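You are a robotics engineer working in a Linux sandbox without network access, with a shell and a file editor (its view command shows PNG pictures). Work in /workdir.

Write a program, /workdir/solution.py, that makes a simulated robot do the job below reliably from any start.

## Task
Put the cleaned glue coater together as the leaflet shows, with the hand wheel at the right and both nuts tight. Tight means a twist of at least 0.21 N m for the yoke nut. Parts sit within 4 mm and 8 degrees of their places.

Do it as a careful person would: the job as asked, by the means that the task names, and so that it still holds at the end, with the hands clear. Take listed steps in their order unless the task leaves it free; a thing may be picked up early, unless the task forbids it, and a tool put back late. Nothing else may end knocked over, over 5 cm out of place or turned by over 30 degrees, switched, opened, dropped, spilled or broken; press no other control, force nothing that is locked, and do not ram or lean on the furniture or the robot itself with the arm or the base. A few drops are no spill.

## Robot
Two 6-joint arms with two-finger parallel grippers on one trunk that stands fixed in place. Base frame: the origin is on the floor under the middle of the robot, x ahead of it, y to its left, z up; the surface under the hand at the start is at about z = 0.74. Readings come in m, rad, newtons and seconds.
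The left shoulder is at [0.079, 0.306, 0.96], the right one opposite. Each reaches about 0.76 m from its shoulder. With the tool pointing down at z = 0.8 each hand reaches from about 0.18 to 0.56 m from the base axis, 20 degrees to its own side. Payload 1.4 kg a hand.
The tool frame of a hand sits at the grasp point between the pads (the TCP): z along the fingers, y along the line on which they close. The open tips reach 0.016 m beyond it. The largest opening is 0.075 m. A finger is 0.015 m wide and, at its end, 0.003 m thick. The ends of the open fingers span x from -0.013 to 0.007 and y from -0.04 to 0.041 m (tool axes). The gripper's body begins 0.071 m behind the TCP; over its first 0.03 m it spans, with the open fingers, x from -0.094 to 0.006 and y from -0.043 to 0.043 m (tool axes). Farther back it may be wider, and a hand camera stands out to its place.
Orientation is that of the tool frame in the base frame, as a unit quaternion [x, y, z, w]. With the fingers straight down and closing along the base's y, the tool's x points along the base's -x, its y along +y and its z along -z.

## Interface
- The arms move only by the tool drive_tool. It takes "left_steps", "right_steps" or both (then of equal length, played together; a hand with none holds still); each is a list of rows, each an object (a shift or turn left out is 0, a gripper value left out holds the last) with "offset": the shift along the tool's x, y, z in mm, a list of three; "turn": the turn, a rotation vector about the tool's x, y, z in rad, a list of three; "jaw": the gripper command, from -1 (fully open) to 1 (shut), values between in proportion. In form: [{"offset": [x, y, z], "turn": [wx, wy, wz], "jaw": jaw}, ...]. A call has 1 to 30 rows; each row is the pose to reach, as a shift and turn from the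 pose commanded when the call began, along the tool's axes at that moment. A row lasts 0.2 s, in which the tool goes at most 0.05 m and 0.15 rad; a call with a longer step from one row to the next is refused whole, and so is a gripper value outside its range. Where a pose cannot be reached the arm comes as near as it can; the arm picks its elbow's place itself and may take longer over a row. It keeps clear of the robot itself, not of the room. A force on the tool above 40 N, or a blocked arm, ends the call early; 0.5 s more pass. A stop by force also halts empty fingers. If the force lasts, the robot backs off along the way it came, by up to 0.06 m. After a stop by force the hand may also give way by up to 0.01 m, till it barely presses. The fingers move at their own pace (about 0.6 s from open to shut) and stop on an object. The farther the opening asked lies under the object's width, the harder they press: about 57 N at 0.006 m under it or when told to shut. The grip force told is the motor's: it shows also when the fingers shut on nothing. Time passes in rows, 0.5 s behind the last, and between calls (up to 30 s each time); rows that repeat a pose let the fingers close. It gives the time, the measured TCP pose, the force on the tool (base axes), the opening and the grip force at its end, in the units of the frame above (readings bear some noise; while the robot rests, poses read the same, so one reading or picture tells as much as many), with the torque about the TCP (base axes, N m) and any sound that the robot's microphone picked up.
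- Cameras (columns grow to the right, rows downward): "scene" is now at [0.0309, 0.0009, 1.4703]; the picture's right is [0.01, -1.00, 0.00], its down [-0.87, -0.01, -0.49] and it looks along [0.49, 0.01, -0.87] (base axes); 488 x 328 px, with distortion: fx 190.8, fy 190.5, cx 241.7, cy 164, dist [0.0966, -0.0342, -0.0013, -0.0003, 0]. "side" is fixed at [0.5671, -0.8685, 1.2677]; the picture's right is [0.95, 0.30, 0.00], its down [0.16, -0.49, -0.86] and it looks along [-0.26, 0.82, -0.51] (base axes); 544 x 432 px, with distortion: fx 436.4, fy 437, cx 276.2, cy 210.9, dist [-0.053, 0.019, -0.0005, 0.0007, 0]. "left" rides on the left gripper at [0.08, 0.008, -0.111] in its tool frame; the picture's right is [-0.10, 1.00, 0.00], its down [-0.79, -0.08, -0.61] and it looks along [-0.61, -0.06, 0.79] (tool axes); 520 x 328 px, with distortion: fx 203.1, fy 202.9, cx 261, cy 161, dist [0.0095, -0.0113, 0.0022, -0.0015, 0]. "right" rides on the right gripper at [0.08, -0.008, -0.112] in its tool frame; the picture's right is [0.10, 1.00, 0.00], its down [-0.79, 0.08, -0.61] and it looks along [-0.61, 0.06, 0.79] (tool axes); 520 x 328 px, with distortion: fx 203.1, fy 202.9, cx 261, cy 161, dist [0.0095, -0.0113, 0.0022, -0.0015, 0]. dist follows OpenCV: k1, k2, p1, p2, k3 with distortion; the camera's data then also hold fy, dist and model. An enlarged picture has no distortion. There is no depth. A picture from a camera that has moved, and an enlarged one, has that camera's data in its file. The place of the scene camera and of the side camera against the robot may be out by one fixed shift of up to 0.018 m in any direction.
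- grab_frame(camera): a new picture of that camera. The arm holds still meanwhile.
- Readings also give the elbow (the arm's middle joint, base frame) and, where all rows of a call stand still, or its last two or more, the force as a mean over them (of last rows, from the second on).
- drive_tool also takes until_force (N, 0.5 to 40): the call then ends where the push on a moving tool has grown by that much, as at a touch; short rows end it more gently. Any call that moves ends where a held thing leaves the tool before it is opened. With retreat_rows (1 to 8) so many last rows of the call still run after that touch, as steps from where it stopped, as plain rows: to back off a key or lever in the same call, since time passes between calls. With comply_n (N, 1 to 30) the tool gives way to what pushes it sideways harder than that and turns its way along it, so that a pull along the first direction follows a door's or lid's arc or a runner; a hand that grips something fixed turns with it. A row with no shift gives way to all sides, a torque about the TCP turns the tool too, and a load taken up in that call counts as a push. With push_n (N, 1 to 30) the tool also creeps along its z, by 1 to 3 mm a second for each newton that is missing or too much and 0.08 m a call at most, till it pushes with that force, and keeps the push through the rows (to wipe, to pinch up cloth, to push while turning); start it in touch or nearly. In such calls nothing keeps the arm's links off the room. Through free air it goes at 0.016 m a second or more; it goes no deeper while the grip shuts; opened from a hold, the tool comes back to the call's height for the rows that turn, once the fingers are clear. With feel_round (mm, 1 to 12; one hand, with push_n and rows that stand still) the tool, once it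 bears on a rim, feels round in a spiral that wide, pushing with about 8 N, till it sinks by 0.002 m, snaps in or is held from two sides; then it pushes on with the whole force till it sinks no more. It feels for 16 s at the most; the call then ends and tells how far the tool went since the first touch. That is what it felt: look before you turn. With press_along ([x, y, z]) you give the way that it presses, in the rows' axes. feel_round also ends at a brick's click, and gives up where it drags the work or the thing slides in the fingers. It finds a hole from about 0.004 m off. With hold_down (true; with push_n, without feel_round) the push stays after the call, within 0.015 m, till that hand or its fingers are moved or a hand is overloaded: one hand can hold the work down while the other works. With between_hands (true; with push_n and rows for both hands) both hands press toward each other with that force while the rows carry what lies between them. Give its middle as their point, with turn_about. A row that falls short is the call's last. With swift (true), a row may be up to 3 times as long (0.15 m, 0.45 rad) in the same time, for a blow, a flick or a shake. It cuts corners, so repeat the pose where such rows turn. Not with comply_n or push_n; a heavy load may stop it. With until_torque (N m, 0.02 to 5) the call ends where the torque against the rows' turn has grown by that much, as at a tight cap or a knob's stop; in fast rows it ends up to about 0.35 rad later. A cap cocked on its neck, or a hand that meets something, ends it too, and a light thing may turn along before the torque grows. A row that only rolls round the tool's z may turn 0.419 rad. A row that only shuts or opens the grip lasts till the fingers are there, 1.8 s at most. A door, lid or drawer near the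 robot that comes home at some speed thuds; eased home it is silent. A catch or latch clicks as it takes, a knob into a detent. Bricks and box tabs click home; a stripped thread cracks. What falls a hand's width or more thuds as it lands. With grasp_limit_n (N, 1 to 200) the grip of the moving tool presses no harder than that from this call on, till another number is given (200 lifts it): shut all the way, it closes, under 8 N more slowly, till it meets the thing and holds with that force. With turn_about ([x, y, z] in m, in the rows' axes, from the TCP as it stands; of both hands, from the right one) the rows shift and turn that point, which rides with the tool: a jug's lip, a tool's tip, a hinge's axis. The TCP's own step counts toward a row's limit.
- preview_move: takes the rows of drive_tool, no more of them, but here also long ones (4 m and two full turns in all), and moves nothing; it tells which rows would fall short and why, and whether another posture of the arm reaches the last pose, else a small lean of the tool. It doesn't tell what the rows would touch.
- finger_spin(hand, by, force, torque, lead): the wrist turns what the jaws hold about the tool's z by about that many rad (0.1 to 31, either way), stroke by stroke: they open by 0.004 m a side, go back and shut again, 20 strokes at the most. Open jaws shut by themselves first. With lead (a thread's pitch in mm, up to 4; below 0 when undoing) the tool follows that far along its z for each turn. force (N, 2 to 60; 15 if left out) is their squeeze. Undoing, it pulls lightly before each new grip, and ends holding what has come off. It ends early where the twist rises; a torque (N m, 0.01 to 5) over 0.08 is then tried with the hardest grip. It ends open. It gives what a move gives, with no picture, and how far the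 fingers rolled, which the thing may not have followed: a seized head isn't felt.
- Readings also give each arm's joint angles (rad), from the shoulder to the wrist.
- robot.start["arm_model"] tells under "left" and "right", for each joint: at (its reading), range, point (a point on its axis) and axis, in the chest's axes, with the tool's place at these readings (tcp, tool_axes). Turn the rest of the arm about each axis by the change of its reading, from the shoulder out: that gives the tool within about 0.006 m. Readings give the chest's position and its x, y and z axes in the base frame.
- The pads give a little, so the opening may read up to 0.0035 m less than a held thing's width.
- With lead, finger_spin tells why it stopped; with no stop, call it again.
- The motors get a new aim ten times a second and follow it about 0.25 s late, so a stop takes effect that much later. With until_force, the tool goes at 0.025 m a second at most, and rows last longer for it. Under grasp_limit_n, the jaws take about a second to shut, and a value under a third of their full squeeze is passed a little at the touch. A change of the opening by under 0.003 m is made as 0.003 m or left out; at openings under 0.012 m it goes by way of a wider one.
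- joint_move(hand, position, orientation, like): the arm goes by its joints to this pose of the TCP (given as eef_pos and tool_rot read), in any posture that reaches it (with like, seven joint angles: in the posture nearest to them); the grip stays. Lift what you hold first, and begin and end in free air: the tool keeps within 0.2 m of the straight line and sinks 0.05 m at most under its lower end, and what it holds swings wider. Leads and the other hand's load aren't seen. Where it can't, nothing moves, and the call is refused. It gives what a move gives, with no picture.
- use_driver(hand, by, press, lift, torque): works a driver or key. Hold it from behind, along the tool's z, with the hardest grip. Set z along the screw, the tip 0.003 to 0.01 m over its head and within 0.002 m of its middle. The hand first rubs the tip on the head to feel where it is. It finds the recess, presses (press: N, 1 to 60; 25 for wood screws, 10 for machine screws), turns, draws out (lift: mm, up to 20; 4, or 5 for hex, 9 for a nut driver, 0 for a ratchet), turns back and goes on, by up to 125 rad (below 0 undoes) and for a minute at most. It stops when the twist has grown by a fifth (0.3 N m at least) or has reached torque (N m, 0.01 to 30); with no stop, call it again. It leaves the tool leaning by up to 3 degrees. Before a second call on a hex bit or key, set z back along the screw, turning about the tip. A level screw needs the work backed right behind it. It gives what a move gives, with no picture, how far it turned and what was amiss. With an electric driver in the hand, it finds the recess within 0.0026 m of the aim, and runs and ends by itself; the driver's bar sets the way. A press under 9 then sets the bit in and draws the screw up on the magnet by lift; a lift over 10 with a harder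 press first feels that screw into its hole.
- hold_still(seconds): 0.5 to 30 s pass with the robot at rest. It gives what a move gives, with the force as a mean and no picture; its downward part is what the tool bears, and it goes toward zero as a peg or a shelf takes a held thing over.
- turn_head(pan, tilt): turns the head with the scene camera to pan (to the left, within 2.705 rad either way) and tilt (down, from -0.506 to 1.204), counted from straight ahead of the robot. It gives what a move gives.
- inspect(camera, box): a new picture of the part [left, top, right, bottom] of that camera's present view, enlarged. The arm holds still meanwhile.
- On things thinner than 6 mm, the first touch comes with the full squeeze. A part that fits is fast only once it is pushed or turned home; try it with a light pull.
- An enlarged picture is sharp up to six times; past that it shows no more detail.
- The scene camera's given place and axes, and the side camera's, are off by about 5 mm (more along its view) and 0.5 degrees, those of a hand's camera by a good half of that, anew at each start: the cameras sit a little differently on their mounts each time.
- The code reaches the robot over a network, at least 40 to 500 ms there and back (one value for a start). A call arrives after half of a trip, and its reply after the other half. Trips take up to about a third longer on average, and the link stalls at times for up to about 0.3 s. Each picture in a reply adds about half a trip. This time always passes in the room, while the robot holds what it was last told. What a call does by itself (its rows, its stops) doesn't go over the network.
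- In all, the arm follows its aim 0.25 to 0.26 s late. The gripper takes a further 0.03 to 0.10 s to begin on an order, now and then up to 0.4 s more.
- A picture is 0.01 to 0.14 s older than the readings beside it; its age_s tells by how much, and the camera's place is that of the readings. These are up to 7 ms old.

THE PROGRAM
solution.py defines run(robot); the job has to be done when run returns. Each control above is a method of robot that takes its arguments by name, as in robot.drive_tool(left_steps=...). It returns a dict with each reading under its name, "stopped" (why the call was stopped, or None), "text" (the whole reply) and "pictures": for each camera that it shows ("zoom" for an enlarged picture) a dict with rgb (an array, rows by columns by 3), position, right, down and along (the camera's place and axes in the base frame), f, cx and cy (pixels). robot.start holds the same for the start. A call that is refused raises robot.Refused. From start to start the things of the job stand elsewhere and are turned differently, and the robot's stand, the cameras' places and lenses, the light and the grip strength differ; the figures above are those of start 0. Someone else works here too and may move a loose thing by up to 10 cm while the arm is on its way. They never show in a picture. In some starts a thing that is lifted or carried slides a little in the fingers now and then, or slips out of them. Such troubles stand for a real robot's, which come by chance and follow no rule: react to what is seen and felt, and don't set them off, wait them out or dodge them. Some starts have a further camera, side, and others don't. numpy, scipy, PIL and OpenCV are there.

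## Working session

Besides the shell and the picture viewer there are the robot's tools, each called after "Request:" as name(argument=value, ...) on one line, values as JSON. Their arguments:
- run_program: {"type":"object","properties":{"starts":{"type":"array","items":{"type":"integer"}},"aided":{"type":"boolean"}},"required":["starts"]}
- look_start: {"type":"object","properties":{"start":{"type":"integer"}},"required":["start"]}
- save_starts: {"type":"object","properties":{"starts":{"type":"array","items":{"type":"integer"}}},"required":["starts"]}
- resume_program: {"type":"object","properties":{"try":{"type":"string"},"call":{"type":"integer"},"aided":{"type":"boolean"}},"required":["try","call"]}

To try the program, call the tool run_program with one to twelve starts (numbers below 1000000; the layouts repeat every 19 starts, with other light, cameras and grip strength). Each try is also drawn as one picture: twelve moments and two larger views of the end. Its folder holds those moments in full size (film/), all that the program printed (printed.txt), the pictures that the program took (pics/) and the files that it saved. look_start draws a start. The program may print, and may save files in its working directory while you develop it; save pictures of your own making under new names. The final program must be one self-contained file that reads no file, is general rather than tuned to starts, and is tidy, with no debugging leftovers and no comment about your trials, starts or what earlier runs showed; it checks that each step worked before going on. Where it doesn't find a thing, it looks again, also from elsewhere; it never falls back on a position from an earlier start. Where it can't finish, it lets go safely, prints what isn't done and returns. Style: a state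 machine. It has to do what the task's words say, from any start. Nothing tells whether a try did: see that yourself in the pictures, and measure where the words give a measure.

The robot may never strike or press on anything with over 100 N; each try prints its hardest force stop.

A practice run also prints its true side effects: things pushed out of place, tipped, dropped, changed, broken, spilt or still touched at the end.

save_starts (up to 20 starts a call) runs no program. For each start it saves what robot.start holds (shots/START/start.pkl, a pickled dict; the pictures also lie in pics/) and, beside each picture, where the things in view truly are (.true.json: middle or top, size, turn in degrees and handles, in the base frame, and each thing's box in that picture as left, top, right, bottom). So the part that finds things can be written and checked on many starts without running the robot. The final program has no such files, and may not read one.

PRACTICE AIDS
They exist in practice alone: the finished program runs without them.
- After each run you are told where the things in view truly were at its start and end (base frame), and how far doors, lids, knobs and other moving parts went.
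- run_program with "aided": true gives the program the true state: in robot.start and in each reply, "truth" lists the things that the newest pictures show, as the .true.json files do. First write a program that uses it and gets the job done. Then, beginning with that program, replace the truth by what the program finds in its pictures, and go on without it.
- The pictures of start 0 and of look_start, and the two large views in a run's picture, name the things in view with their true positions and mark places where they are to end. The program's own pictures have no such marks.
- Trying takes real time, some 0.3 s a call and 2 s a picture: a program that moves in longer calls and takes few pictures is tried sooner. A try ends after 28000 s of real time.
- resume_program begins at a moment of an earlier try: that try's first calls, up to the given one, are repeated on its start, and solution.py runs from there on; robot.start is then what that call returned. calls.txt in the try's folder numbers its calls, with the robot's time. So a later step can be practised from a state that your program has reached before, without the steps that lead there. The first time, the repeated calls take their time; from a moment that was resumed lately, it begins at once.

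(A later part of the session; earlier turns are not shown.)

```bash
cd /workdir; cat src/c_see.py
```

```text
# ---------------------------------------------------------------- pictures

def tones_of(rgb, blur=0.8):
    """Brightness and two colour differences, nearly free of the light's strength."""
    soft = cv2.GaussianBlur(rgb.astype(np.float32), (0, 0), blur)
    soft += 22
    return cv2.transform(np.log(soft, out=soft), np.array([(1 / 3, 1 / 3, 1 / 3), (1.6, -1.6, 0), (0.6, 0.6, -1.2)]))


class View:
    """A picture without distortion, the pose of its camera, and what stands before that."""

    def __init__(self, picture, camera=None, screens=()):
        self.rgb, self.screens = picture["rgb"], list(screens)
        self.f = float(picture["f"])
        self.centre = np.array([picture["cx"], picture["cy"]], float)
        self.size = np.array(self.rgb.shape[1::-1])
        self.T = camera_pose(picture) if camera is None else camera
        self.doubt = 2.5 * MM
        self._tones, self._outlines = {}, {}

    @property
    def eye(self):
        return self.T[:3, 3]

    def correct(self, motion):
        self.T, self.doubt = motion @ self.T, 1 * MM
        self.screens = [(shape, motion @ T, swell) for shape, T, swell in self.screens]

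    def project(self, points):
        local = (np.asarray(points) - self.eye) @ self.T[:3, :3]
        depth = np.maximum(local[..., 2], 1e-3)
        return self.centre + self.f * local[..., :2] / depth[..., None], depth

    def ray(self, pixel):
        flat = (np.asarray(pixel, float) - self.centre) / self.f
        return unit(np.concatenate([flat, np.ones_like(flat[..., :1])], -1) @ self.T[:3, :3].T)

    def on_level(self, pixel, z):
        """Where the rays of pixels meet a level plane."""
        ray = self.ray(pixel)
        return self.eye + ray * ((z - self.eye[2]) / np.minimum(ray[..., 2:], -1e-3))

    def within(self, pixels, margin=2):
        return np.all((pixels > margin) & (pixels < self.size - 1 - margin), axis=-1)

    def tones(self, blur=0.8):
        if blur not in self._tones:
            self._tones[blur] = tones_of(self.rgb, blur)
        return self._tones[blur]

    def outlines(self, shrink):
        if shrink not in self._outlines:
            self._outlines[shrink] = Outlines(self, shrink)
        return self._outlines[shrink]


def camera_pose(picture):
    u, _, v = np.linalg.svd(np.c_[picture["right"], picture["down"], picture["along"]])
    return pose(picture["position"], u @ v)


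class Edges:
    """The edges of a placed shape as a view should show them."""

    def __init__(self, view, shape, T, screens=(), most=500):
        back = inv(T)
        index, points, weight, outline = shape.seen_from(apply(back, view.eye), most)
        points = apply(T, points)
        pixels, depth = view.project(points)
        keep = view.within(pixels) & (depth > 0.045)
        for other, place, swell in [*screens, *view.screens]:
            back = inv(place)
            keep[keep] = ~other.hides(apply(back, points[keep]), apply(back, view.eye), swell)
        self.index, self.outline = index[keep], outline[keep]
        self.points, self.pixels, self.depth = points[keep], pixels[keep], depth[keep]
        ahead = self.points + 1e-4 * shape.tangents[self.index] @ T[:3, :3].T
        along = (view.project(ahead)[0] - self.pixels) / 1e-4
        self.weight = weight[keep] * np.linalg.norm(along, axis=1)
        self.along = unit(along)
        self.across = self.along[:, ::-1] * (1, -1)
        aslant = np.einsum("ij,ij->i", self.across, (self.pixels - view.centre) / view.f)
        self.rate = np.c_[self.across, -aslant] @ view.T[:3, :3].T * (view.f / self.depth)[:, None]
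        self.scale = np.linalg.norm(self.rate, axis=1)

    def __len__(self):
        return len(self.index)

    def search(self, view, reach):
        """For each point the three clearest edges within reach (px) across it: offset (px) and firmness."""
        reach = np.broadcast_to(reach, len(self))[:, None]
        stride = np.maximum(reach / 12, 1)
        count = int(np.ceil((reach / stride).max(initial=1))) + 2
        steps = np.arange(-count, count + 1) * stride
        grid = (self.pixels[:, None, None] + steps[..., None, None] * self.across[:, None, None]
                + np.array([-1.5, 0, 1.5])[:, None] * (stride * self.along)[:, None, None])
        grid = grid.reshape(len(self), -1, 2).astype(np.float32)
        tones = view.tones(0.8 if np.median(stride) < 1.5 else 1.6)
        strip = cv2.remap(tones, grid[..., 0], grid[..., 1], cv2.INTER_LINEAR,
                          borderMode=cv2.BORDER_REPLICATE).reshape(len(self), -1, 3, 3)
        mean = strip.mean(2)
        rise = np.linalg.norm(mean[:, 2:] - mean[:, :-2], axis=2)
        slant = np.linalg.norm(strip[:, 1:-1, 2] - strip[:, 1:-1, 0], axis=2) / 1.5
        before, here, after = rise[:, :-2], rise[:, 1:-1], rise[:, 2:]
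        peak = (here >= before) & (here > after) & (np.abs(steps[:, 2:-2]) <= reach + 0.5)
        shift = 0.5 * (after - before) / np.maximum(2 * here - before - after, 1e-6)
        offsets = steps[:, 2:-2] + np.clip(shift, -0.5, 0.5) * stride
        clear = np.maximum(here - 1.5 * slant[:, 1:-1], 0)
        firm = peak * clear ** 2 / (clear ** 2 + 0.05 ** 2)
        best = np.argsort(-firm * here ** 0.3 * np.exp(-0.7 * (offsets / reach) ** 2), axis=1)[:, :3]
        return np.take_along_axis(offsets, best, 1), np.take_along_axis(firm, best, 1)

    def slopes(self, origin):
        """How the offsets change with a shift and a turn about origin."""
        return np.c_[self.rate, np.cross(self.points - origin, self.rate)]


class Fit:
    """A fitted pose, how sure it is, and how well the pictures bear it out."""

    def __init__(self, T, information, found, expected):
        self.T, self.information = T, information
        self.found, self.expected = found, expected
        self.share = found / max(expected, 1e-9)
        self.score = found - 0.45 * expected


def prior(shift, turn_by, axes=None):
    """Information matrix of a pose known within so many m and rad."""
    spread = np.r_[np.broadcast_to(shift, 3), np.broadcast_to(turn_by, 3)].astype(float)
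    frame = np.kron(np.eye(2), np.eye(3) if axes is None else axes[:3, :3])
    return frame @ np.diag(spread ** -2.0) @ frame.T


SCATTER = np.vstack([np.zeros(6), np.random.default_rng(0).normal(size=(79, 6)) * np.linspace(0.5, 1.4, 79)[:, None]])


def agree(slopes, offsets, weights, noise, known, pull, steps):
    """From each of the steps, climbs to where most found edges agree; gives the best step and its information."""
    products = (slopes[:, :, None] * slopes[:, None]).reshape(len(slopes), 36)
    for soft in (2.6, 2.0, 1.6, 1.3, 1.1, 1.0):
        miss = (offsets - (steps @ slopes.T)[..., None]) / (soft * noise)[:, None]
        shares = weights / (1 + miss * miss) ** 2
        nearest = shares.argmax(2)[..., None]
        support = np.take_along_axis(shares, nearest, 2)[..., 0]
        merit = support.sum(1) - 0.25 * np.einsum("ki,ij,kj->k", steps - pull, known, steps - pull)
        trust = support / noise ** 2
        information = (trust @ products).reshape(-1, 6, 6) + known
        aims = (trust * np.take_along_axis(offsets[None], nearest, 2)[..., 0]) @ slopes + known @ pull
        steps = np.linalg.solve(information, aims[..., None])[..., 0]
        if soft < 2.1:
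            order = np.argsort(-merit)[:len(steps) // 2 + 1]
            steps, information = steps[order], information[order]
    return steps[0], information[0]


def fit(views, bodies, T, known=None, reach=3 * MM, screens=(), anchor=None, most=500):
    """Moves a rigid group of shapes, by up to reach, till their edges lie on those in the views.

    bodies are (shape, pose in the group) pairs; screens are (shape, pose, swell)
    of things that may hide them; known is the information about anchor.
    """
    anchor = T if anchor is None else anchor
    known = prior(0.02, 0.3) if known is None else known
    finest = 2.5 * min(norm(v.eye - T[:3, 3]) / v.f for v in views)
    reaches = [reach * 0.45 ** k for k in range(5) if reach * 0.45 ** k > finest] + [0, 0]
    for turn_number, reach in enumerate(reaches):
        rows, found, expected = [], 0.0, 0.0
        for view, (k, (shape, place)) in itertools.product(views, enumerate(bodies)):
            others = [(s, T @ p, -0.15 * MM) for j, (s, p) in enumerate(bodies) if j != k]
            edges = Edges(view, shape, T @ place, list(screens) + others, most)
            if not len(edges):
                continue
            near = np.maximum(0.12 / edges.depth, 1)
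            wide = np.maximum(reach * edges.scale, 2.5 * near)
            offsets, firm = edges.search(view, wide)
            weight = edges.weight * np.where(edges.outline, 1.0, 0.6) / near ** 2
            found += weight @ (firm * np.exp(-0.5 * (offsets / near[:, None] / 1.2) ** 2)).max(1)
            expected += weight.sum()
            rows.append(np.c_[edges.slopes(T[:3, 3]), offsets, firm * weight[:, None] / 12,
                              np.maximum(wide / 9, 0.85 * near), edges.scale])
        if not rows:
            return Fit(T, known, 0.0, 0.0)
        slopes, offsets, weights, noise, scale = np.split(np.vstack(rows), (6, 9, 12, 13), axis=1)
        steps = np.zeros((1, 6))
        if reach and turn_number < 2:
            moved = slopes / scale / (0.2 * reach)
            steps = SCATTER @ np.linalg.inv(np.linalg.cholesky(known + moved.T @ moved / len(moved)))
        step, information = agree(slopes, offsets, weights, noise[:, 0], known, step_between(T, anchor), steps)
        T = nudged(T, step)
    return Fit(T, information, found, expected)


def disc(radius):
    return cv2.getStructuringElement(cv2.MORPH_ELLIPSE, (2 * int(radius) + 1,) * 2)


class Outlines:
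    """A reduced picture's edges, sorted by direction, for sliding shapes over."""

    BINS = 12

    def __init__(self, view, shrink):
        self.shrink = max(shrink, 1.0)
        size = np.round(view.size / self.shrink).astype(int)
        self.ratio = size / view.size
        firm, way = self._ridges(cv2.resize(tones_of(view.rgb, max(0.8, round(0.4 * self.shrink, 1))), tuple(size),
                                            interpolation=cv2.INTER_AREA))
        self.maps, self.pad = np.zeros((self.BINS, *firm.shape), np.int8), 0
        for k in range(self.BINS):
            along = firm * np.maximum(np.cos(2 * (way - k * np.pi / self.BINS)), 0) ** 3
            near, far = (cv2.dilate(along, kernel) for kernel in (np.ones((3, 3), np.uint8), disc(2)))
            self.maps[k] = 100 * np.maximum(np.maximum(along, 0.8 * near), 0.45 * far) - 35

    @staticmethod
    def _ridges(tones):
        """How firm an edge each pixel is, and the direction across it."""
        even = skew = 0
        for plane in np.moveaxis(tones, 2, 0):
            dx, dy = (cv2.Sobel(plane, cv2.CV_32F, *order) / 4 for order in ((1, 0), (0, 1)))
            even, skew = even + dx * dx - dy * dy, skew + 2 * dx * dy
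        rise, way = np.sqrt(np.hypot(even, skew)), 0.5 * np.arctan2(skew, even)
        rows, cols = np.indices(rise.shape, np.float32, sparse=True)
        beside = [cv2.remap(rise, cols + s * np.cos(way), rows + s * np.sin(way), cv2.INTER_LINEAR,
                            borderMode=cv2.BORDER_REPLICATE) for s in (-1, 1)]
        return (rise >= np.maximum(*beside)) * rise ** 2 / (rise ** 2 + 0.08 ** 2), way

    def slide(self, edges, span):
        """Scores of the edges at shifts up to span px of the full picture."""
        count = int(span / self.shrink)
        if count >= self.pad:
            more, self.pad = count + 1 - self.pad, count + 1
            self.maps = np.pad(self.maps, ((0, 0), (more, more), (more, more)), constant_values=-10)
        steps = np.arange(-count, count + 1)
        cols, rows = np.round((edges.pixels + 0.5) * self.ratio - 0.5).astype(int).T + self.pad - count
        bins = np.round(np.arctan2(edges.across[:, 1], edges.across[:, 0]) * self.BINS / np.pi).astype(int)
        windows = np.lib.stride_tricks.sliding_window_view(self.maps, (len(steps),) * 2, (1, 2))
        taken = windows[bins % self.BINS, rows, cols].reshape(len(bins), -1)
        weight = edges.weight * np.where(edges.outline, 1.0, 0.6)
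        return (weight.astype(np.float32) @ taken.astype(np.float32)).reshape(len(steps), -1), steps

    def best(self, view, shape, T, span, screens=(), most=160):
        """Score and pose of a shape's best place up to span m sideways from T."""
        edges = Edges(view, shape, T, screens, most)
        if not len(edges):
            return -np.inf, T
        pixel, depth = view.project(T[:3, 3])
        scores, steps = self.slide(edges, span * view.f / depth)
        row, col = np.unravel_index(scores.argmax(), scores.shape)
        moved = pixel + np.array([steps[col], steps[row]]) / self.ratio
        return float(scores[row, col]), about(view.eye, swing(view.ray(pixel), view.ray(moved))) @ T
```

```bash
cd /workdir; cat src/g_measure.py; cat src/x_dev.py
```

```text
# ---------------------------------------------------------------- measuring with a hand's camera

ALONE = np.eye(4)


def extent(shape, T):
    """The corners of the box round a placed shape."""
    return apply(T, box(*np.c_[shape.low, shape.high].ravel()))


def slid(view, shape, guesses, span, screens, grain=None):
    """Each guess and where it matches best up to span m sideways, the best first; and how fine that is."""
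    scale = view.f / norm(view.eye - guesses[0][:3, 3])
    grain = max(grain or min(shape.radius / 22, 2 * MM), 1 / scale)
    outlines = view.outlines(round(scale * grain * 2) / 2)
    matches = [(*outlines.best(view, shape, T, span, screens), T) for T in guesses]
    return [match[1:] for match in sorted(matches, key=lambda m: -m[0])], grain


def locate(view, shape, guesses, span, spread, screens=(), grain=None, tried=3):
    """The best fit of a shape that lies up to span m sideways from one of the guessed poses."""
    matches, grain = slid(view, shape, guesses, span, screens, grain)
    return max((fit([view], [(shape, ALONE)], T, spread, 3 * grain, screens) for T, _ in matches[:tried]),
               key=lambda f: f.score)


def grounded(bench, kind, T, eye):
    """The pose, moved along the ray from an eye, in which a part touches the table or a mat."""
    ray = unit(T[:3, 3] - eye)
    for share in (1, 1, 0.5):
        T = shifted(T, ray * share * bench.height_of(kind, T) / max(-ray[2], 0.2))
    return T


def identify(view, bench, kind, place, span, screens, tried=6):
    """The best fit of a part that lies in any stance, also on the edge of a mat, near a place."""
    around = place + np.c_[ring(min(kind.shape.radius + 0.3 * span, 0.06), 16), np.zeros(16)]
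    rise, leans = (bench.ground(around) - TABLE_Z) / MAT_HEIGHT, [np.eye(3)]
    if 0 < rise.sum() < 16 and not kind.raised:
        across = np.cross(unit(rise @ (around - place)), EZ)
        leans += [rot(across * share * min(MAT_HEIGHT / kind.shape.radius, 0.55)) for share in (0.45, 0.9)]
    guesses = [grounded(bench, kind, pose(place, lean) @ stance, view.eye)
               for lean, stance in itertools.product(leans, kind.stances)]
    matches, grain = slid(view, kind.shape, guesses, span, screens)
    tilt = min(0.1 * (1 if len(leans) > 1 else 0.3), 2 * MM / kind.shape.radius)
    known = prior((5 * MM, 5 * MM, 1.5 * MM), (tilt, tilt, 8 * DEG))
    starts = [grounded(bench, kind, pose(T[:3, 3], guess[:3, :3]), view.eye) for T, guess in matches[:tried]]
    return max((fit([view], [(kind.shape, ALONE)], T, known, 3 * grain, screens) for T in starts),
               key=lambda f: f.score)


def tumbled(view, bench, kind, place, span, screens):
    """The best fits of a part that lies near a place in any way at all, as when it leans on something."""
    spins = Rotation.random(max(3000 // len(kind.alike), 400), 0).as_matrix()
    guesses = [grounded(bench, kind, pose(place, R), view.eye) for R in spins]
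    matches, grain = slid(view, kind.shape, guesses, span, screens, kind.shape.radius / 13)
    starts = (grounded(bench, kind, pose(T[:3, 3], guess[:3, :3]), view.eye) for T, guess in matches)
    starts = itertools.islice((T for T in starts if norm(T[:3, 3] - place) < 1.3 * span), 24)
    fits = [fit([view], [(kind.shape, ALONE)], T, prior(5 * MM, 10 * DEG), 3 * grain, screens) for T in starts]
    return sorted(fits, key=lambda f: -f.score)[:3]


def finger_shift(sights):
    """How far fingers, seen at several openings, stand from where the camera's stated place has them."""
    def settle(shift):
        for reach in np.array([2, 1.3, 0.9, 0.7, 0.7]) * MM:
            information, pull, score = np.eye(3) / (2.5 * MM) ** 2, -shift / (2.5 * MM) ** 2, 0.0
            for (view, gap), s in itertools.product(sights, SIDES):
                wide = reach * view.f / 0.14
                edges = Edges(view, FINGER_ENDS[s], pose(shift + s * gap / 2 * EY), most=None)
                offsets, firm = edges.search(view, wide)
                firm = firm / (1 + (2 * offsets / wide) ** 2) ** 2
                offset = np.take_along_axis(offsets, firm.argmax(1)[:, None], 1)[:, 0]
                near_tip = FINGER_ENDS[s].points[edges.index, 2] > -33 * MM
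                weight, slopes = edges.weight / 12 * firm.max(1) * edges.outline * near_tip, edges.rate
                information, pull = information + slopes.T * weight @ slopes, pull + slopes.T * weight @ offset
                score += weight.sum()
            shift = shift + np.linalg.solve(information, pull)
        return score, shift

    down = sights[0][0].T[:3, 1]
    starts = [(a * EY + b * down) * 2.2 * MM for a in range(-3, 4) for b in range(-2, 3, 2)]
    return max(map(settle, starts), key=lambda found: found[0])[1]


def find_mount(arm):
    """Measures where the camera sits on the gripper, by the outline of the fingers."""
    sights = []
    for opening in (20 * MM, 55 * MM):
        arm.set_jaws(opening)
        tips = box(-30, 6, -opening / MM / 2 - 8, opening / MM / 2 + 8, -20, 16) * MM
        view = arm.look(apply(arm.tool, tips), 5 * MM)
        view.T, view.screens = arm.read_mount, []
        sights.append((view, opening))
    arm.mount = shifted(arm.read_mount, -finger_shift(sights))


def at_tool(spread, frame, tool):
    """The covariance of a tool pose that is known from a sight of the frame."""
    carry = np.eye(6)
    carry[:3, 3:] = np.cross(tool[:3, 3] - frame[:3, 3], np.eye(3))
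    return carry @ (spread + np.diag(np.r_[[0.3 * MM] * 3, [0.08 * DEG] * 3] ** 2)) @ carry.T


def lookouts(arm, bench, count=160):
    """Safe postures of all sorts from which the hand's camera sees the whole frame."""
    random = np.random.default_rng(0)
    corners = extent(FRAME.shape, bench.frame.T)
    tree, middle = cKDTree(bench.cloud()[::4]), corners.mean(0)
    postures = []
    for q in random.uniform((-0.7, -0.2, 0.8, -0.2, 0.9, -1.8), (1.2, 1.1, 2.5, 1.45, 2.25, 1.8), (12000, 6)):
        tool = arm.linkage.read_tool(q)
        if not (0.84 < tool[2, 3] < 1.04 and 0.22 < tool[0, 3] < middle[0] and tool[2, 2] < -0.55
                and -0.45 < arm.linkage.side * tool[1, 3] < 0.1):
            continue
        arm.camera.T = tool @ arm.mount
        body = gripper_corners(tool[None], WIDEST)[0]
        if (0.18 < norm(arm.camera.eye - middle) < 0.46 and body[:, 2].min() > TABLE_Z + 0.1
                and arm.camera.within(arm.camera.project(corners)[0], 0).mean() > 0.8
                and tree.query(body)[0].min() > 0.07
                and not PALM_SCREEN.hides(apply(inv(tool), middle[None]), arm.mount[:3, 3], 0.01)[0]):
            postures.append(q)
        if len(postures) == count:
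            break
    return postures


def calibrate(arm, bench, sights=7):
    """Learns an arm's errors from sights of the frame out of the most telling postures."""
    frame, linkage = bench.frame.T, arm.linkage
    linkage.error, linkage.sightings = 0 * linkage.error, []
    postures = lookouts(arm, bench)
    gains = []
    for q in postures:
        slopes, tool = linkage.sensitivity(q), linkage.tool(q)
        gains.append(slopes.T @ np.linalg.solve(at_tool(np.diag([3e-7] * 3 + [3e-6] * 3), frame, tool), slopes))
    known = np.eye(len(linkage.error))
    for _ in range(min(sights + 6, len(postures))):
        seen = len(linkage.sightings)
        worth = np.linalg.slogdet(known + np.array(gains))[1]
        if seen < 2:
            worth += 300 * np.minimum([linkage.tool(q)[2, 3] for q in postures], 0.98)
        q, gain = postures.pop(worth.argmax()), gains.pop(worth.argmax())
        try:
            arm.follow(arm.route(bench, q, 25 * MM if seen > 1 else 60 * MM))
        except NoWay:
            continue
        if arm.mount is arm.read_mount:
            find_mount(arm)
            arm.set_jaws(WIDEST)
        span = (0.055, 0.035, 0.025, 0.015)[min(seen, 3)]
        view = arm.look(extent(FRAME.shape, frame), span / 2)
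        middle = apply(frame, 0.06 * EZ)
        ray = unit(middle - view.eye)
        guesses = [shifted(about(middle, rot(ray * roll * span * 0.8)) @ frame, ray * far * span * 0.35)
                   for roll in range(-2, 3) for far in (-1, 0, 1)]
        found = locate(view, FRAME.shape, guesses, span, prior(0.03, 0.1))
        again = fit([view], [(FRAME.shape, ALONE)], found.T, prior(0.03, 0.1), 10 * MM)
        found = max(found, again, key=lambda f: f.score)
        note("calibrate", arm.hand, seen, found.share, mm(step_between(frame, found.T)))
        if found.share > 0.42:
            tool = frame @ inv(found.T) @ arm.tool
            linkage.learn(arm.q, tool, at_tool(np.linalg.inv(found.information), frame, tool))
            known += gain
        if len(linkage.sightings) == sights:
            return
    if len(linkage.sightings) < 4:
        raise Trouble(f"the {arm.hand} hand's camera does not find the frame")


def screens_near(bench, thing):
    """The known things near a thing, which may hide it."""
    near = [t for t in bench.things if t is not thing
            and norm(t.place - thing.place) < t.kind.shape.radius + thing.kind.shape.radius + 0.05]
    return [(t.kind.shape, t.T, 0.8 * MM) for t in near]


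def sight_frame(arm, bench, views, spread):
    """Corrects the arm's pose and its views by where the frame shows; tells whether it showed."""
    views.append(arm.look(extent(FRAME.shape, bench.frame.T), 0))
    T, screens, fits = bench.frame.T, screens_near(bench, bench.frame), []
    bodies = [body for body in bench.assembly() if body[0] in (FRAME.shape, YOKE.shape)]
    screens = [s for s in screens if all(s[0] is not shape for shape, _ in bodies)]
    for wide in (spread, 3.5 * MM, 6 * MM):
        fits.append(fit(views, bodies, T, prior(wide, wide / 0.25), 3 * wide, screens))
        if fits[-1].share > 0.56:
            break
    found = max(fits, key=lambda f: f.score)
    note("frame", found.share, mm(step_between(T, found.T)))
    if found.share < 0.43:
        return False
    motion = T @ inv(found.T)
    arm.linkage.drift = motion @ arm.linkage.drift
    for view in views:
        view.correct(motion)
    return True


def find_frame(arm, bench):
    """Measures the frame anew after it has been moved."""
    for attempt in range(3):
        view = arm.look(extent(FRAME.shape, bench.frame.T), 15 * MM)
        guesses = [bench.frame.T @ turn(EZ, a * 3 * DEG) for a in range(-3, 4)]
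        found = locate(view, FRAME.shape, guesses, 25 * MM, prior((0.02, 0.02, 0.004), (0.01, 0.01, 0.1)),
                       screens_near(bench, bench.frame))
        note("find frame", found.share, mm(step_between(bench.frame.T, found.T)))
        if found.share > 0.45:
            return bench.move_frame(found.T)
        for q in lookouts(arm, bench, attempt + 1)[-1:]:
            arm.follow(arm.route(bench, q))
    raise Lost("the frame is not found")


def fit_part(views, kind, T, screens):
    """The fit of a part near a pose; several views judge it each alone, as they agree only within their doubt."""
    bodies = [(kind.shape, ALONE)]
    found = fit(views, bodies, T, prior(4 * MM, np.array([3, 3, 15 if kind is NUT else 3]) * DEG, T), 6 * MM, screens)
    if len(views) == 1:
        return found
    each = [fit([view], bodies, found.T, prior(view.doubt, 0.5 * DEG), 2 * view.doubt, screens) for view in views]
    return Fit(found.T, found.information, sum(f.found for f in each), sum(f.expected for f in each))


def or_twin(views, kind, found, screens):
    """A part's fit, or that of the part turned over if it shows clearly better."""
    twins = [fit_part(views, kind, T, screens) for T in kind.twins(found.T)]
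    return max([found, *twins], key=lambda f: f.score + 0.07 * found.expected * (f is found))


def measure_loose(arm, bench, thing):
    """The pose of the thing in front of the open fingers."""
    kind, screens, known = thing.kind, screens_near(bench, thing), prior(4 * MM, 3 * DEG)
    views, bodies, found = [arm.look(extent(kind.shape, thing.T), 12 * MM)], [(kind.shape, ALONE)], None
    if kind is not FRAME and bench.in_frame(thing.T) and sight_frame(arm, bench, views, 2 * MM):
        found = fit(views[:1], bodies, thing.T, prior(1 * MM, 1.5 * DEG), 3 * MM, screens)
    if not found or found.share < 0.45:
        found = max(locate(views[0], kind.shape, [thing.T], 12 * MM, known, screens),
                    fit(views[:1], bodies, thing.T, known, 8 * MM, screens), key=lambda f: f.score)
    if kind is not FRAME:
        found = or_twin(views[:1], kind, found, screens)
        if found.share < 0.52:
            other = recognise([arm.look(extent(kind.shape, thing.T), 35 * MM)], bench, thing, 35 * MM)
            found = other if other.share > found.share + 0.1 else found
    note("take", kind.name, found.share, mm(step_between(thing.T, found.T)))
    if found.share < 0.38:
        raise Lost(f"the {kind.name} is not where it was", thing)
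    return kind.nearest(found.T, thing.T)


def measure_grip(arm, bench, view, spread):
    """Fits the held part between the fingers, where it may have slid; tells whether it showed."""
    held, tool = arm.held, arm.tool
    held.T, shape, screens = arm.load, held.kind.shape, screens_near(bench, held)

    def loose(by):
        return prior((by, 0.4 * MM, by), (1.2 * DEG, by / 0.025, 1.2 * DEG), tool)

    found = fit([view], [(shape, ALONE)], held.T, loose(spread), 3 * spread, screens)
    if found.share < 0.62:
        slid = [tool @ turn(EY, a * 7 * DEG) @ arm.grip for a in range(-3, 4)]
        other = locate(view, shape, slid, 8 * MM, loose(3 * MM), screens)
        if other.share > found.share + 0.06 and abs((inv(tool) @ other.T - arm.grip)[1, 3]) < 2 * MM:
            found = other
    note("grip", found.share, found.expected, mm(step_between(arm.grip, inv(tool) @ found.T)))
    if found.share > 0.4 and found.found > 150:
        arm.grip, held.T = inv(tool) @ found.T, found.T
    return found.share > 0.3


def find_in_seat(arm, bench, thing, seat):
    """Where a part that was let go in its seat shows from two or three sides, or None."""
    shape, frame = thing.kind.shape, bench.frame.T
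    thing.T = frame @ seat.home(inv(frame) @ thing.T)
    guesses = [shifted(thing.T, h * EZ) for h in np.arange(0, seat.mouth + 8 * MM, 5 * MM)]
    views, best, screens = [], None, screens_near(bench, thing)
    for _ in tour(arm, bench, thing, 5):
        pair = [arm.look(extent(shape, thing.T), 10 * MM)]
        if not sight_frame(arm, bench, pair, 2 * MM):
            continue
        views.append(pair[0])
        if len(views) > 1:
            known = prior(3 * MM, 4 * DEG)
            best = or_twin(views, thing.kind, fit_part(views, thing.kind, thing.T, screens), screens)
            if best.share < 0.6:
                views.append(pair[1])
                starts = [locate(view, shape, guesses, 4 * MM, known, screens).T for view in (views[0], *pair)]
                best = max([best] + [fit_part(views, thing.kind, T, screens) for T in starts],
                           key=lambda f: f.share * (f.found > 100))
            note("CHECK", thing.kind.name, best.share, best.expected, mm(step_between(inv(frame) @ thing.T, inv(frame) @ best.T)), seat.off(inv(frame) @ best.T))
            if len(views) > 3 or best.share > 0.45 and seat.off(inv(frame) @ best.T) < 1:
                break
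    return best.T if best and best.share > 0.4 else None


def recognise(views, bench, thing, span):
    """The best fit of a loose part that may lie in another stance, up to span m from where it was."""
    kind, screens = thing.kind, screens_near(bench, thing)
    starts = [identify(view, bench, kind, thing.place, span, screens).T for view in views] + [thing.T]
    fits = [fit_part(views, kind, T, screens) for T in starts]
    if not any(f.share > 0.58 and f.found > 100 for f in fits):
        starts = [f.T for view in views for f in tumbled(view, bench, kind, thing.place, span, screens)]
        usual = np.median([f.expected for f in fits])
        fits += [f for f in (fit_part(views, kind, T, screens) for T in starts)
                 if f.share > 0.52 and f.expected > 0.6 * usual]
    found = or_twin(views, kind, max(fits, key=lambda f: f.score if f.found > 100 else -np.inf), screens)
    note("recognise", kind.name, found.share, found.found, mm(step_between(thing.T, kind.nearest(found.T, thing.T))))
    return found


def tour(arm, bench, thing, count, steep=0):
    """Takes the hand's camera to one vantage on a thing after the other."""
    for tool in itertools.islice(vantages(arm, bench, thing, steep), count):
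        try:
            arm.travel(bench, tool)
        except NoWay:
            continue
        yield


def vantages(arm, bench, thing, steep):
    """Safe tool poses from which the hand's camera sees a thing, the best first and then unlike ones.

    steep is the worth of standing high above it.
    """
    axes = np.array([rot(EZ * bearing) @ rot(EY * (np.pi - tilt)) @ rot(EZ * roll)
                     for bearing in np.arange(-120, 121, 30) * DEG for tilt in np.arange(5, 70, 15) * DEG
                     for roll in np.arange(-90, 91, 30) * DEG])
    tools = np.concatenate([backed(np.array([pose(thing.place, R) for R in axes]), d) for d in (0.08, 0.13, 0.2)])
    tools = tools[arm.linkage.slack(arm.linkage.joints(tools)) > 0.12]
    if len(tools):
        apart, above = bench.clearance(arm.linkage, tools, WIDEST, bench.cloud())
        tools = tools[np.minimum(apart, above) > 0.023]
    eyes = (tools @ arm.mount)[:, :3, 3]
    points = thing.cloud[::max(1, len(thing.cloud) // 40)]
    others = [(shape, inv(T)) for shape, T, _ in screens_near(bench, thing)]
    merit = steep * eyes[:, 2] - 2 * np.linalg.norm(eyes - thing.place, axis=1)
    for k, eye in enumerate(eyes):
        hidden = [shape.hides(apply(back, points), apply(back, eye)) for shape, back in others]
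        merit[k] -= np.mean(np.any(hidden, axis=0))
    ways = unit(eyes - thing.place)
    while np.isfinite(merit).any():
        best = merit.argmax()
        merit[ways @ ways[best] > np.cos(20 * DEG)] = -np.inf
        merit -= 0.6 * np.maximum(ways @ ways[best], 0.4)
        yield tools[best]


import re, pickle, sys, time, traceback
np.set_printoptions(precision=3, suppress=True, linewidth=200)
KINDS={'coater frame':FRAME,'glue trough':TROUGH,'feed table':FEED,'steel roller':STEEL,'rubber roller':RUBBER,'yoke':YOKE,'lower bearing':LOWER,'middle bearing':MIDDLE,'upper bearing':UPPER,'spring sleeve':SLEEVE,'yoke nut':NUT}
def wrap(a): return (a+np.pi)%(2*np.pi)-np.pi
def mm(s): return np.r_[s[:3]*1000,s[3:]/DEG].round(1)
LOG={'n':0,'f':None,'truth':{}, 'trace':[]}
def note(*a):
    if LOG['f'] is None: return
    print(LOG['n'],*[round(float(x),2) if isinstance(x,(float,np.floating)) else x for x in a],file=LOG['f'],flush=True)
class Spy:
    def __init__(s,r): s.r=r; s.start=r.start; s.Refused=r.Refused
    def __getattr__(s,name):
        def call(**kw):
            r=getattr(s.r,name)(**kw); LOG['n']+=1
            if 'truth' in r and r.get('pictures'): LOG['last']=r['truth']
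            LOG['trace'].append((name,kw,{k:v for k,v in r.items() if k!='pictures'}))
            if r.get('stopped'): note('STOPPED',r['stopped'])
            for l in r['text'].split('\n'):
                if not re.match(r'(stops so far|clock|left.|right.|chest|head pan|taken|truth|stopped)|.*f, cx and cy',l) or 'out of reach' in l: note('TEXT',l[:200])
            return r
        return call
LOG['fits']=[]; LOG['follow']=[]; LOG['jpg']={}
_fit=fit
def fit(views,bodies,T,known=None,reach=3*MM,screens=(),anchor=None,most=500):
    r=_fit(views,bodies,T,known,reach,screens,anchor,most)
    if LOG['f'] is not None:
        names={id(k.shape):n for n,k in KINDS.items()}
        for v in views:
            if not hasattr(v,'key'):
                v.key=len(LOG['jpg']); LOG['jpg'][v.key]=(LOG['n'],cv2.imencode('.jpg',v.rgb,[cv2.IMWRITE_JPEG_QUALITY,96])[1],v.f,v.centre,v.T)
        sc={id(FINGER_SCREENS[1]):'f1',id(FINGER_SCREENS[-1]):'f-1',id(PALM_SCREEN):'palm',**names}
        for v in views: LOG['jpg'][v.key]=LOG['jpg'][v.key][:4]+(v.T,[(sc.get(id(s)),p,w) for s,p,w in v.screens])
        LOG['fits'].append((LOG['n'],[v.key for v in views],[(names.get(id(s)),p) for s,p in bodies],T,r.T,r.share,r.score,[(sc.get(id(s)),p,w) for s,p,w in screens],known))
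    return r
_follow=Arm.follow
def follow(self,path,push=None):
    q0=self.q.copy(); lag=self.lag.copy(); n=LOG['n']
    _follow(self,path,push); free=push is None
    LOG['follow'].append((n,self.hand,q0,np.array(path),self.aim,self.q.copy(),lag,self.held.kind.name if self.held else None,self._yielding(self.q,NO_PUSH),free,push))
Arm.follow=follow
def dump(): pickle.dump({k:LOG[k] for k in('trace','fits','follow','jpg')},open('trace.pkl','wb'))
def tp(t):
    k=KINDS[t['name']]; T=pose(t['centre'],rot(EZ*t['yaw']*DEG)); c=(k.shape.low+k.shape.high)/2
    return k,T@pose(-c+(1.5e-3*EZ+0*c if 0 else 0)) if k is not FRAME else T@pose((0,0.0178,-0.074))
_map=map_bench
def map_bench(view,frame):
    if LOG['f'] not in (None,sys.stdout): pickle.dump((view.rgb,view.f,view.centre,view.T,LOG.get('last')),open('pano.pkl','wb'))
    return _map(view,frame)
def truth_note(job):
    robot=job.head.robot; robot.grab_frame(camera='side' if 'side' in robot.start['pictures'] else 'scene'); fr=[t for t in LOG['last'] if t['name']=='coater frame']
    F=tp(fr[0])[1] if fr else job.bench.frame.T
    for t in LOG['last']:
        if job.thing and KINDS.get(t['name']) is job.thing.kind:
            p=apply(inv(F),np.array(t['centre']))
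            if t['name']=='coater frame': note('   TRUE',F[:3,3],t['yaw'],t['tilt'],'believed',job.bench.frame.place,yaw_of(job.bench.frame.T)/DEG)
            elif LOG.get('state') is State.RAKE: note('   TRUE',t['name'],t['centre'],t['tilt'])
            elif abs(p[0])<0.13 and abs(p[1])<0.1: note('   TRUE',t['name'],(p*1000).round(0),(t['yaw']-yaw_of(F)/DEG+180)%360-180,t['tilt'])
class Pk(pickle.Pickler):
    def persistent_id(s,o):
        if isinstance(o,Kind): return [n for n,k in KINDS.items() if k.name==o.name][0]
        if isinstance(o,Spy): return 'robot'
        if isinstance(o,Shape) and any(o is v for v in STANDS.values()): return 'steel roller' if o is FORKS else 'yoke'
        if isinstance(o,View): return None
    def reducer_override(s,o):
        if type(o).__module__==Job.__module__ and not isinstance(o,(type,Kind,enum.Enum)) and hasattr(o,'__dict__') and not callable(o):
            d={k:v for k,v in o.__dict__.items() if k not in('scores','checked','grips','cloud','_tones','rgb')}
            return (__import__('types').SimpleNamespace,(),{**d,'_cls':type(o).__name__})
        return NotImplemented
def revive(o,seen):
    if id(o) in seen: return seen[id(o)]
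    if type(o).__name__=='SimpleNamespace':
        n=seen[id(o)]=object.__new__(globals()[o._cls])
        for k,v in o.__dict__.items():
            if k!='_cls': setattr(n,k,revive(v,seen))
        return n
    if isinstance(o,list):
        n=seen[id(o)]=[]; n+=[revive(v,seen) for v in o]; return n
    return o
def thaw(path,robot):
    class Un(pickle.Unpickler):
        def persistent_load(s,p): return robot if p=='robot' else KINDS[p]
    job,state,n=Un(open(path,'rb')).load()
    job=revive(job,{})
    for a,b in zip(sum(job.steps,[]),sum(leaflet_steps(),[])):
        a.__dict__.update({k:v for k,v in b.__dict__.items() if k not in('thing','tries')})
    job.bench.mats=[m[0] if isinstance(m,tuple) else m for m in job.bench.mats]
    job.arms[0].other,job.arms[1].other=job.arms[::-1]
    job.bench.__dict__.setdefault('stands',[]); job.bench.__dict__.setdefault('backdrop',None)
    job.bench.stands=[(STANDS[k] if isinstance(k,Kind) else k,T) for k,T in job.bench.stands]
    for l in job.linkages: l.__dict__.setdefault('drift',np.eye(4))
    for k,v in Job.DEFAULTS.items(): job.__dict__.setdefault(k,v)
    return job,State[state],n
def checkpoint(job,state):
    if LOG.get('state') in(State.CHECK,State.PULL,State.RAKE) and 'last' in LOG: truth_note(job)
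    LOG['state']=state; note('STATE',state.name); LOG['states']=LOG.get('states',0)+1
    if LOG['states']>UNTIL: raise KeyError('until')
    Pk(open(f'ck_{LOG["n"]}.pkl','wb')).dump((job,state.name,LOG['n']))
Job.DEFAULTS={}
RESUME=None
UNTIL=99999
def run(robot):
    LOG['f']=open('notes.txt','w'); robot=Spy(robot)
    try:
        if RESUME:
            job,state,LOG['n']=thaw(RESUME,robot)
        else: job,state=Job(robot),State.SURVEY
        job.run(state)
    except Exception: note(traceback.format_exc()); print('crash')
    dump()
```

```bash
cd /workdir; awk '{printf "%s:%s:%s ", $1, $2, substr($4,1,1)}' runs/040_start132/calls.txt | fold -w 220; echo; ls; 
```

```text
1:0.8:j 2:5.0:d 3:5.7:j 4:10.3:d 5:11.4:t 6:11.4:g 7:11.5:i 8:11.6:i 9:11.7:i 10:11.8:i 11:11.9:i 12:12.0:i 13:12.1:i 14:12.2:i 15:12.3:i 16:12.4:i 17:12.5:i 18:12.6:i 19:12.7:i 20:12.8:i 21:12.9:i 22:48.3:d 23:49.9:d 24
:49.9:i 25:51.3:d 26:51.4:i 27:53.5:d 28:53.5:i 29:59.4:d 30:59.5:i 31:66.3:d 32:69.0:d 33:69.1:i 34:75.9:d 35:79.5:d 36:79.5:i 37:86.5:d 38:88.2:d 39:88.3:i 40:93.9:d 41:94.0:i 42:98.9:d 43:98.9:i 44:104.7:d 45:111.6:d 
46:113.2:d 47:113.2:i 48:114.8:d 49:114.9:i 50:117.3:d 51:117.4:i 52:122.5:d 53:122.6:i 54:128.1:d 55:128.1:i 56:135.0:d 57:136.6:d 58:136.7:i 59:141.5:d 60:141.5:i 61:148.4:d 62:149.8:d 63:149.8:i 64:154.6:d 65:154.7:i 
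66:159.5:d 67:159.6:i 68:159.7:i 69:167.2:d 70:167.2:i 71:170.3:d 72:171.3:d 73:172.3:d 74:173.2:d 75:174.6:d 76:177.8:d 77:179.4:d 78:180.9:d 79:182.5:d 80:184.1:d 81:185.7:d 82:187.7:d 83:188.5:j 84:194.1:d 85:195.1:d 
86:196.4:d 87:198.6:d 88:205.2:d 89:205.3:i 90:205.4:i 91:205.5:i 92:205.6:i 93:205.7:i 94:205.8:i 95:205.9:i 96:206.0:i 97:206.1:i 98:206.2:i 99:206.2:i 100:206.3:i 101:206.4:i 102:206.5:i 103:206.6:i 104:218.2:d 105:21
8.2:i 106:224.9:d 107:225.8:d 108:225.9:i 109:239.4:d 110:241.2:d 111:247.8:d 112:249.8:d 113:249.8:i 114:249.9:i 115:250.0:i 116:250.1:i 117:250.2:i 118:250.3:i 119:250.4:i 120:250.5:i 121:250.6:i 122:250.7:i 123:250.8:
i 124:250.9:i 125:251.0:i 126:251.1:i 127:251.2:i 128:265.9:d 129:265.9:i 130:270.9:d 131:271.0:i 132:280.6:d 133:284.6:d 134:285.6:j 135:291.4:d 136:291.4:i 137:303.3:d 138:310.1:d 139:313.3:d 140:313.4:i 141:325.5:d 14
2:328.6:d 143:334.0:d 144:334.0:i 145:342.4:d 146:342.4:i 147:350.8:d 148:357.7:d 149:360.1:d 150:360.1:i 151:364.4:d 152:364.4:i 153:371.7:d 154:371.8:i 155:377.6:d 156:377.7:i 157:386.8:d 158:388.5:d 159:394.1:d 160:39
4.2:i 161:394.3:i 162:394.4:i 163:394.4:i 164:394.5:i 165:394.6:i 166:394.7:i 167:394.8:i 168:394.9:i 169:395.0:i 170:395.1:i 171:395.2:i 172:395.3:i 173:395.4:i 174:395.5:i 175:412.0:d 176:412.1:i 177:417.0:d 178:417.0:
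i 179:427.6:d 180:431.6:d 181:437.6:d 182:437.7:i 183:449.1:d 184:456.0:d 185:459.2:d 186:459.2:i 187:471.2:d 188:474.4:d 189:479.8:d 190:479.8:i 191:487.5:d 192:487.6:i 193:496.3:d 194:503.3:d 195:505.7:d 196:505.8:i 19
7:512.8:d 198:512.9:i 199:519.6:d 200:519.6:i 201:525.5:d 202:525.5:i 203:535.7:d 204:537.5:d 205:543.0:d 206:543.1:i 207:543.2:i 208:543.3:i 209:543.4:i 210:543.5:i 211:543.6:i 212:543.7:i 213:543.8:i 214:543.9:i 215:54
4.0:i 216:544.1:i 217:544.2:i 218:544.3:i 219:544.4:i 220:544.4:i 221:560.8:d 222:560.8:i 223:565.8:d 224:565.8:i 225:576.0:d 226:580.0:d 227:586.0:d 228:586.1:i 229:596.7:d 230:603.7:d 231:606.9:d 232:606.9:i 233:617.2:
d 234:620.4:d 235:625.6:d 236:625.6:i 237:632.6:d 238:632.6:i 239:641.1:d 240:648.2:d 241:650.5:d 242:650.6:i 243:654.7:d 244:654.8:i 245:663.1:d 246:669.8:d 247:670.6:d 248:670.6:i 249:677.3:d 250:678.9:d 251:678.9:i 25
2:693.1:d 253:694.2:d 254:700.9:d 255:700.9:i 256:703.8:d 257:704.8:d 258:705.8:d 259:707.1:d 260:710.3:d 261:711.9:d 262:713.5:d 263:715.0:d 264:716.6:d 265:718.2:d 266:719.8:d 267:721.3:d 268:722.9:d 269:724.5:d 270:72
6.1:d 271:727.8:d 272:729.4:d 273:731.0:d 274:732.6:d 275:734.1:d 276:735.7:d 277:737.1:d 278:742.3:d 279:743.2:d 280:744.2:d 281:745.6:d 282:747.8:d 283:747.8:i 284:753.6:d 285:755.3:d 286:761.5:d 287:761.6:i 288:761.7:
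i 289:761.8:i 290:761.9:i 291:762.0:i 292:762.1:i 293:762.2:i 294:762.3:i 295:762.4:i 296:762.5:i 297:762.6:i 298:762.6:i 299:762.8:i 300:762.9:i 301:763.0:i 302:778.6:d 303:782.6:d 304:782.6:i 305:790.9:d 306:791.0:i 30
7:799.3:d 308:802.9:d 309:808.8:d 310:808.8:i 311:817.0:d 312:824.0:d 313:826.4:d 314:826.5:i 315:838.0:d 316:840.3:d 317:845.6:d 318:845.6:i 319:852.4:d 320:852.5:i 321:861.9:d 322:868.9:d 323:871.3:d 324:871.4:i 325:87
5.7:d 326:875.8:i 327:883.5:d 328:890.1:d 329:890.9:d 330:891.0:i 331:897.9:d 332:900.1:d 333:900.1:i 334:908.1:d 335:909.9:d 336:910.9:d 337:917.5:d 338:918.6:d 339:918.7:i 340:918.8:i 341:918.9:i 342:919.0:i 343:919.1:
i 344:919.2:i 345:919.3:i 346:919.3:i 347:919.4:i 348:919.5:i 349:919.6:i 350:919.7:i 351:919.8:i 352:919.9:i 353:920.0:i 354:934.7:d 355:938.7:d 356:938.8:i 357:945.3:d 358:945.4:i 359:953.1:d 360:956.7:d 361:962.5:d 36
2:962.6:i 363:971.7:d 364:978.7:d 365:981.1:d 366:981.1:i 367:992.6:d 368:995.0:d 369:1000.4:d 370:1000.4:i 371:1007.4:d 372:1007.4:i 373:1017.4:d 374:1024.3:d 375:1026.6:d 376:1026.7:i 377:1034.1:d 378:1034.2:i 379:1043
.3:d 380:1043.3:i 381:1050.1:d 382:1051.7:d 383:1051.7:i 384:1061.5:d 385:1063.3:d 386:1070.0:d 387:1072.4:d 388:1072.5:i 389:1072.5:i 390:1072.6:i 391:1072.7:i 392:1072.8:i 393:1072.9:i 394:1073.0:i 395:1073.1:i 396:107
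3.2:i 397:1073.3:i 398:1073.4:i 399:1073.5:i 400:1073.6:i 401:1073.7:i 402:1073.8:i 403:1089.5:d 404:1093.5:d 405:1093.5:i 406:1100.7:d 407:1100.8:i 408:1108.7:d 409:1112.3:d 410:1118.2:d 411:1118.3:i 412:1125.7:d 413:11
32.6:d 414:1135.0:d 415:1135.0:i 416:1144.7:d 417:1147.1:d 418:1152.2:d 419:1152.3:i 420:1159.0:d 421:1159.0:i 422:1167.9:d 423:1174.9:d 424:1177.3:d 425:1177.4:i 426:1184.0:d 427:1184.0:i 428:1190.8:d 429:1197.5:d 430:1
198.7:d 431:1198.7:i 432:1205.5:d 433:1206.5:d 434:1206.5:i 435:1215.7:d 436:1217.5:d 437:1218.5:d 438:1225.1:d 439:1226.1:d 440:1226.1:i 441:1226.2:i 442:1226.3:i 443:1226.4:i 444:1226.5:i 445:1226.6:i 446:1226.7:i 447:
1226.8:i 448:1226.9:i 449:1227.0:i 450:1227.1:i 451:1227.2:i 452:1227.3:i 453:1227.4:i 454:1227.5:i 455:1241.4:d 456:1245.3:d 457:1245.4:i 458:1254.1:d 459:1254.2:i 460:1262.5:d 461:1266.0:d 462:1271.9:d 463:1272.0:i 464
:1280.0:d 465:1286.9:d 466:1289.3:d 467:1289.3:i 468:1298.5:d 469:1300.8:d 470:1306.0:d 471:1306.1:i 472:1313.6:d 473:1313.7:i 474:1323.2:d 475:1330.2:d 476:1332.6:d 477:1332.7:i 478:1341.5:d 479:1341.5:i 480:1349.7:d 48
1:1349.8:i 482:1354.8:d 483:1354.8:i 484:1365.4:d 485:1367.2:d 486:1372.8:d 487:1372.8:i 488:1372.9:i 489:1373.0:i 490:1373.1:i 491:1373.2:i 492:1373.3:i 493:1373.4:i 494:1373.5:i 495:1373.6:i 496:1373.7:i 497:1373.8:i 4
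98:1373.9:i 499:1374.0:i 500:1374.1:i 501:1374.2:i 502:1391.7:d 503:1395.6:d 504:1395.7:i 505:1403.5:d 506:1403.5:i 507:1412.0:d 508:1415.5:d 509:1421.4:d 510:1421.4:i 511:1431.6:d 512:1438.7:d 513:1441.0:d 514:1441.1:i 
515:1453.7:d 516:1456.0:d 517:1461.2:d 518:1461.2:i 519:1470.0:d 520:1470.1:i 521:1480.4:d 522:1487.6:d 523:1490.0:d 524:1490.0:i 525:1497.9:d 526:1497.9:i 527:1505.3:d 528:1505.4:i 529:1511.2:d 530:1511.3:i 531:1530.5:d
 532:1532.3:d 533:1537.7:d 534:1537.8:i 535:1537.9:i 536:1538.0:i 537:1538.1:i 538:1538.2:i 539:1538.2:i 540:1538.3:i 541:1538.4:i 542:1538.5:i 543:1538.6:i 544:1538.7:i 545:1538.8:i 546:1538.9:i 547:1539.0:i 548:1539.1:
i 549:1554.1:d 550:1558.1:d 551:1558.1:i 552:1565.4:d 553:1565.5:i 554:1574.0:d 555:1577.6:d 556:1583.5:d 557:1583.5:i 558:1594.1:d 559:1601.3:d 560:1603.6:d 561:1603.7:i 562:1616.2:d 563:1618.6:d 564:1623.7:d 565:1623.7
:i 566:1631.9:d 567:1632.0:i 568:1640.8:d 569:1648.0:d 570:1650.4:d 571:1650.5:i 572:1654.7:d 573:1654.7:i 574:1662.5:d 575:1662.5:i 576:1669.2:d 577:1670.3:d 578:1670.4:i 579:1686.8:d 580:1686.8:i 581:1687.1:i 582:1698.
2:d 583:1705.8:d 584:1712.4:d 585:1714.8:d 586:1714.8:i 587:1715.1:i 588:1723.8:d 589:1725.6:d 590:1726.6:d 591:1727.5:d 592:1728.7:d 593:1730.5:d 594:1731.5:d 595:1732.4:d 596:1733.6:d 597:1740.7:d 598:1747.4:d 599:1749
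.7:d 
att.sh
bench
body_d.pkl
built.py
cal6.pkl
cal6b.pkl
calib.py
calib2.py
calib3.py
calib4.py
cl.py
conv.py
det.py
detall.sh
dev.py
drift.py
e1.py
e2.py
e3.py
ed.py
ex
final.py
fit_finger.py
fit_finger2.py
fit_frame.py
fit_parts.py
fol.py
frame_fit.pkl
grade.py
grip_view.py
ideal.py
idt.pkl
idt.py
jl.py
kin.py
lagstat.py
layall.sh
layouts.py
lg.py
meas.py
mkb.py
mont.py
notes.sh
p1.py
p2.py
p3.py
p4.py
p5.py
pans.py
pics
pk.py
pm.py
refit.py
res.py
rollfit.py
runs
sh.py
shapes_p.py
shots
solution.py
src
src_025
src_030
src_032
src_033
src_038
start0
summ.py
tru.py
twin.py
twin2.py
v
view.py
```

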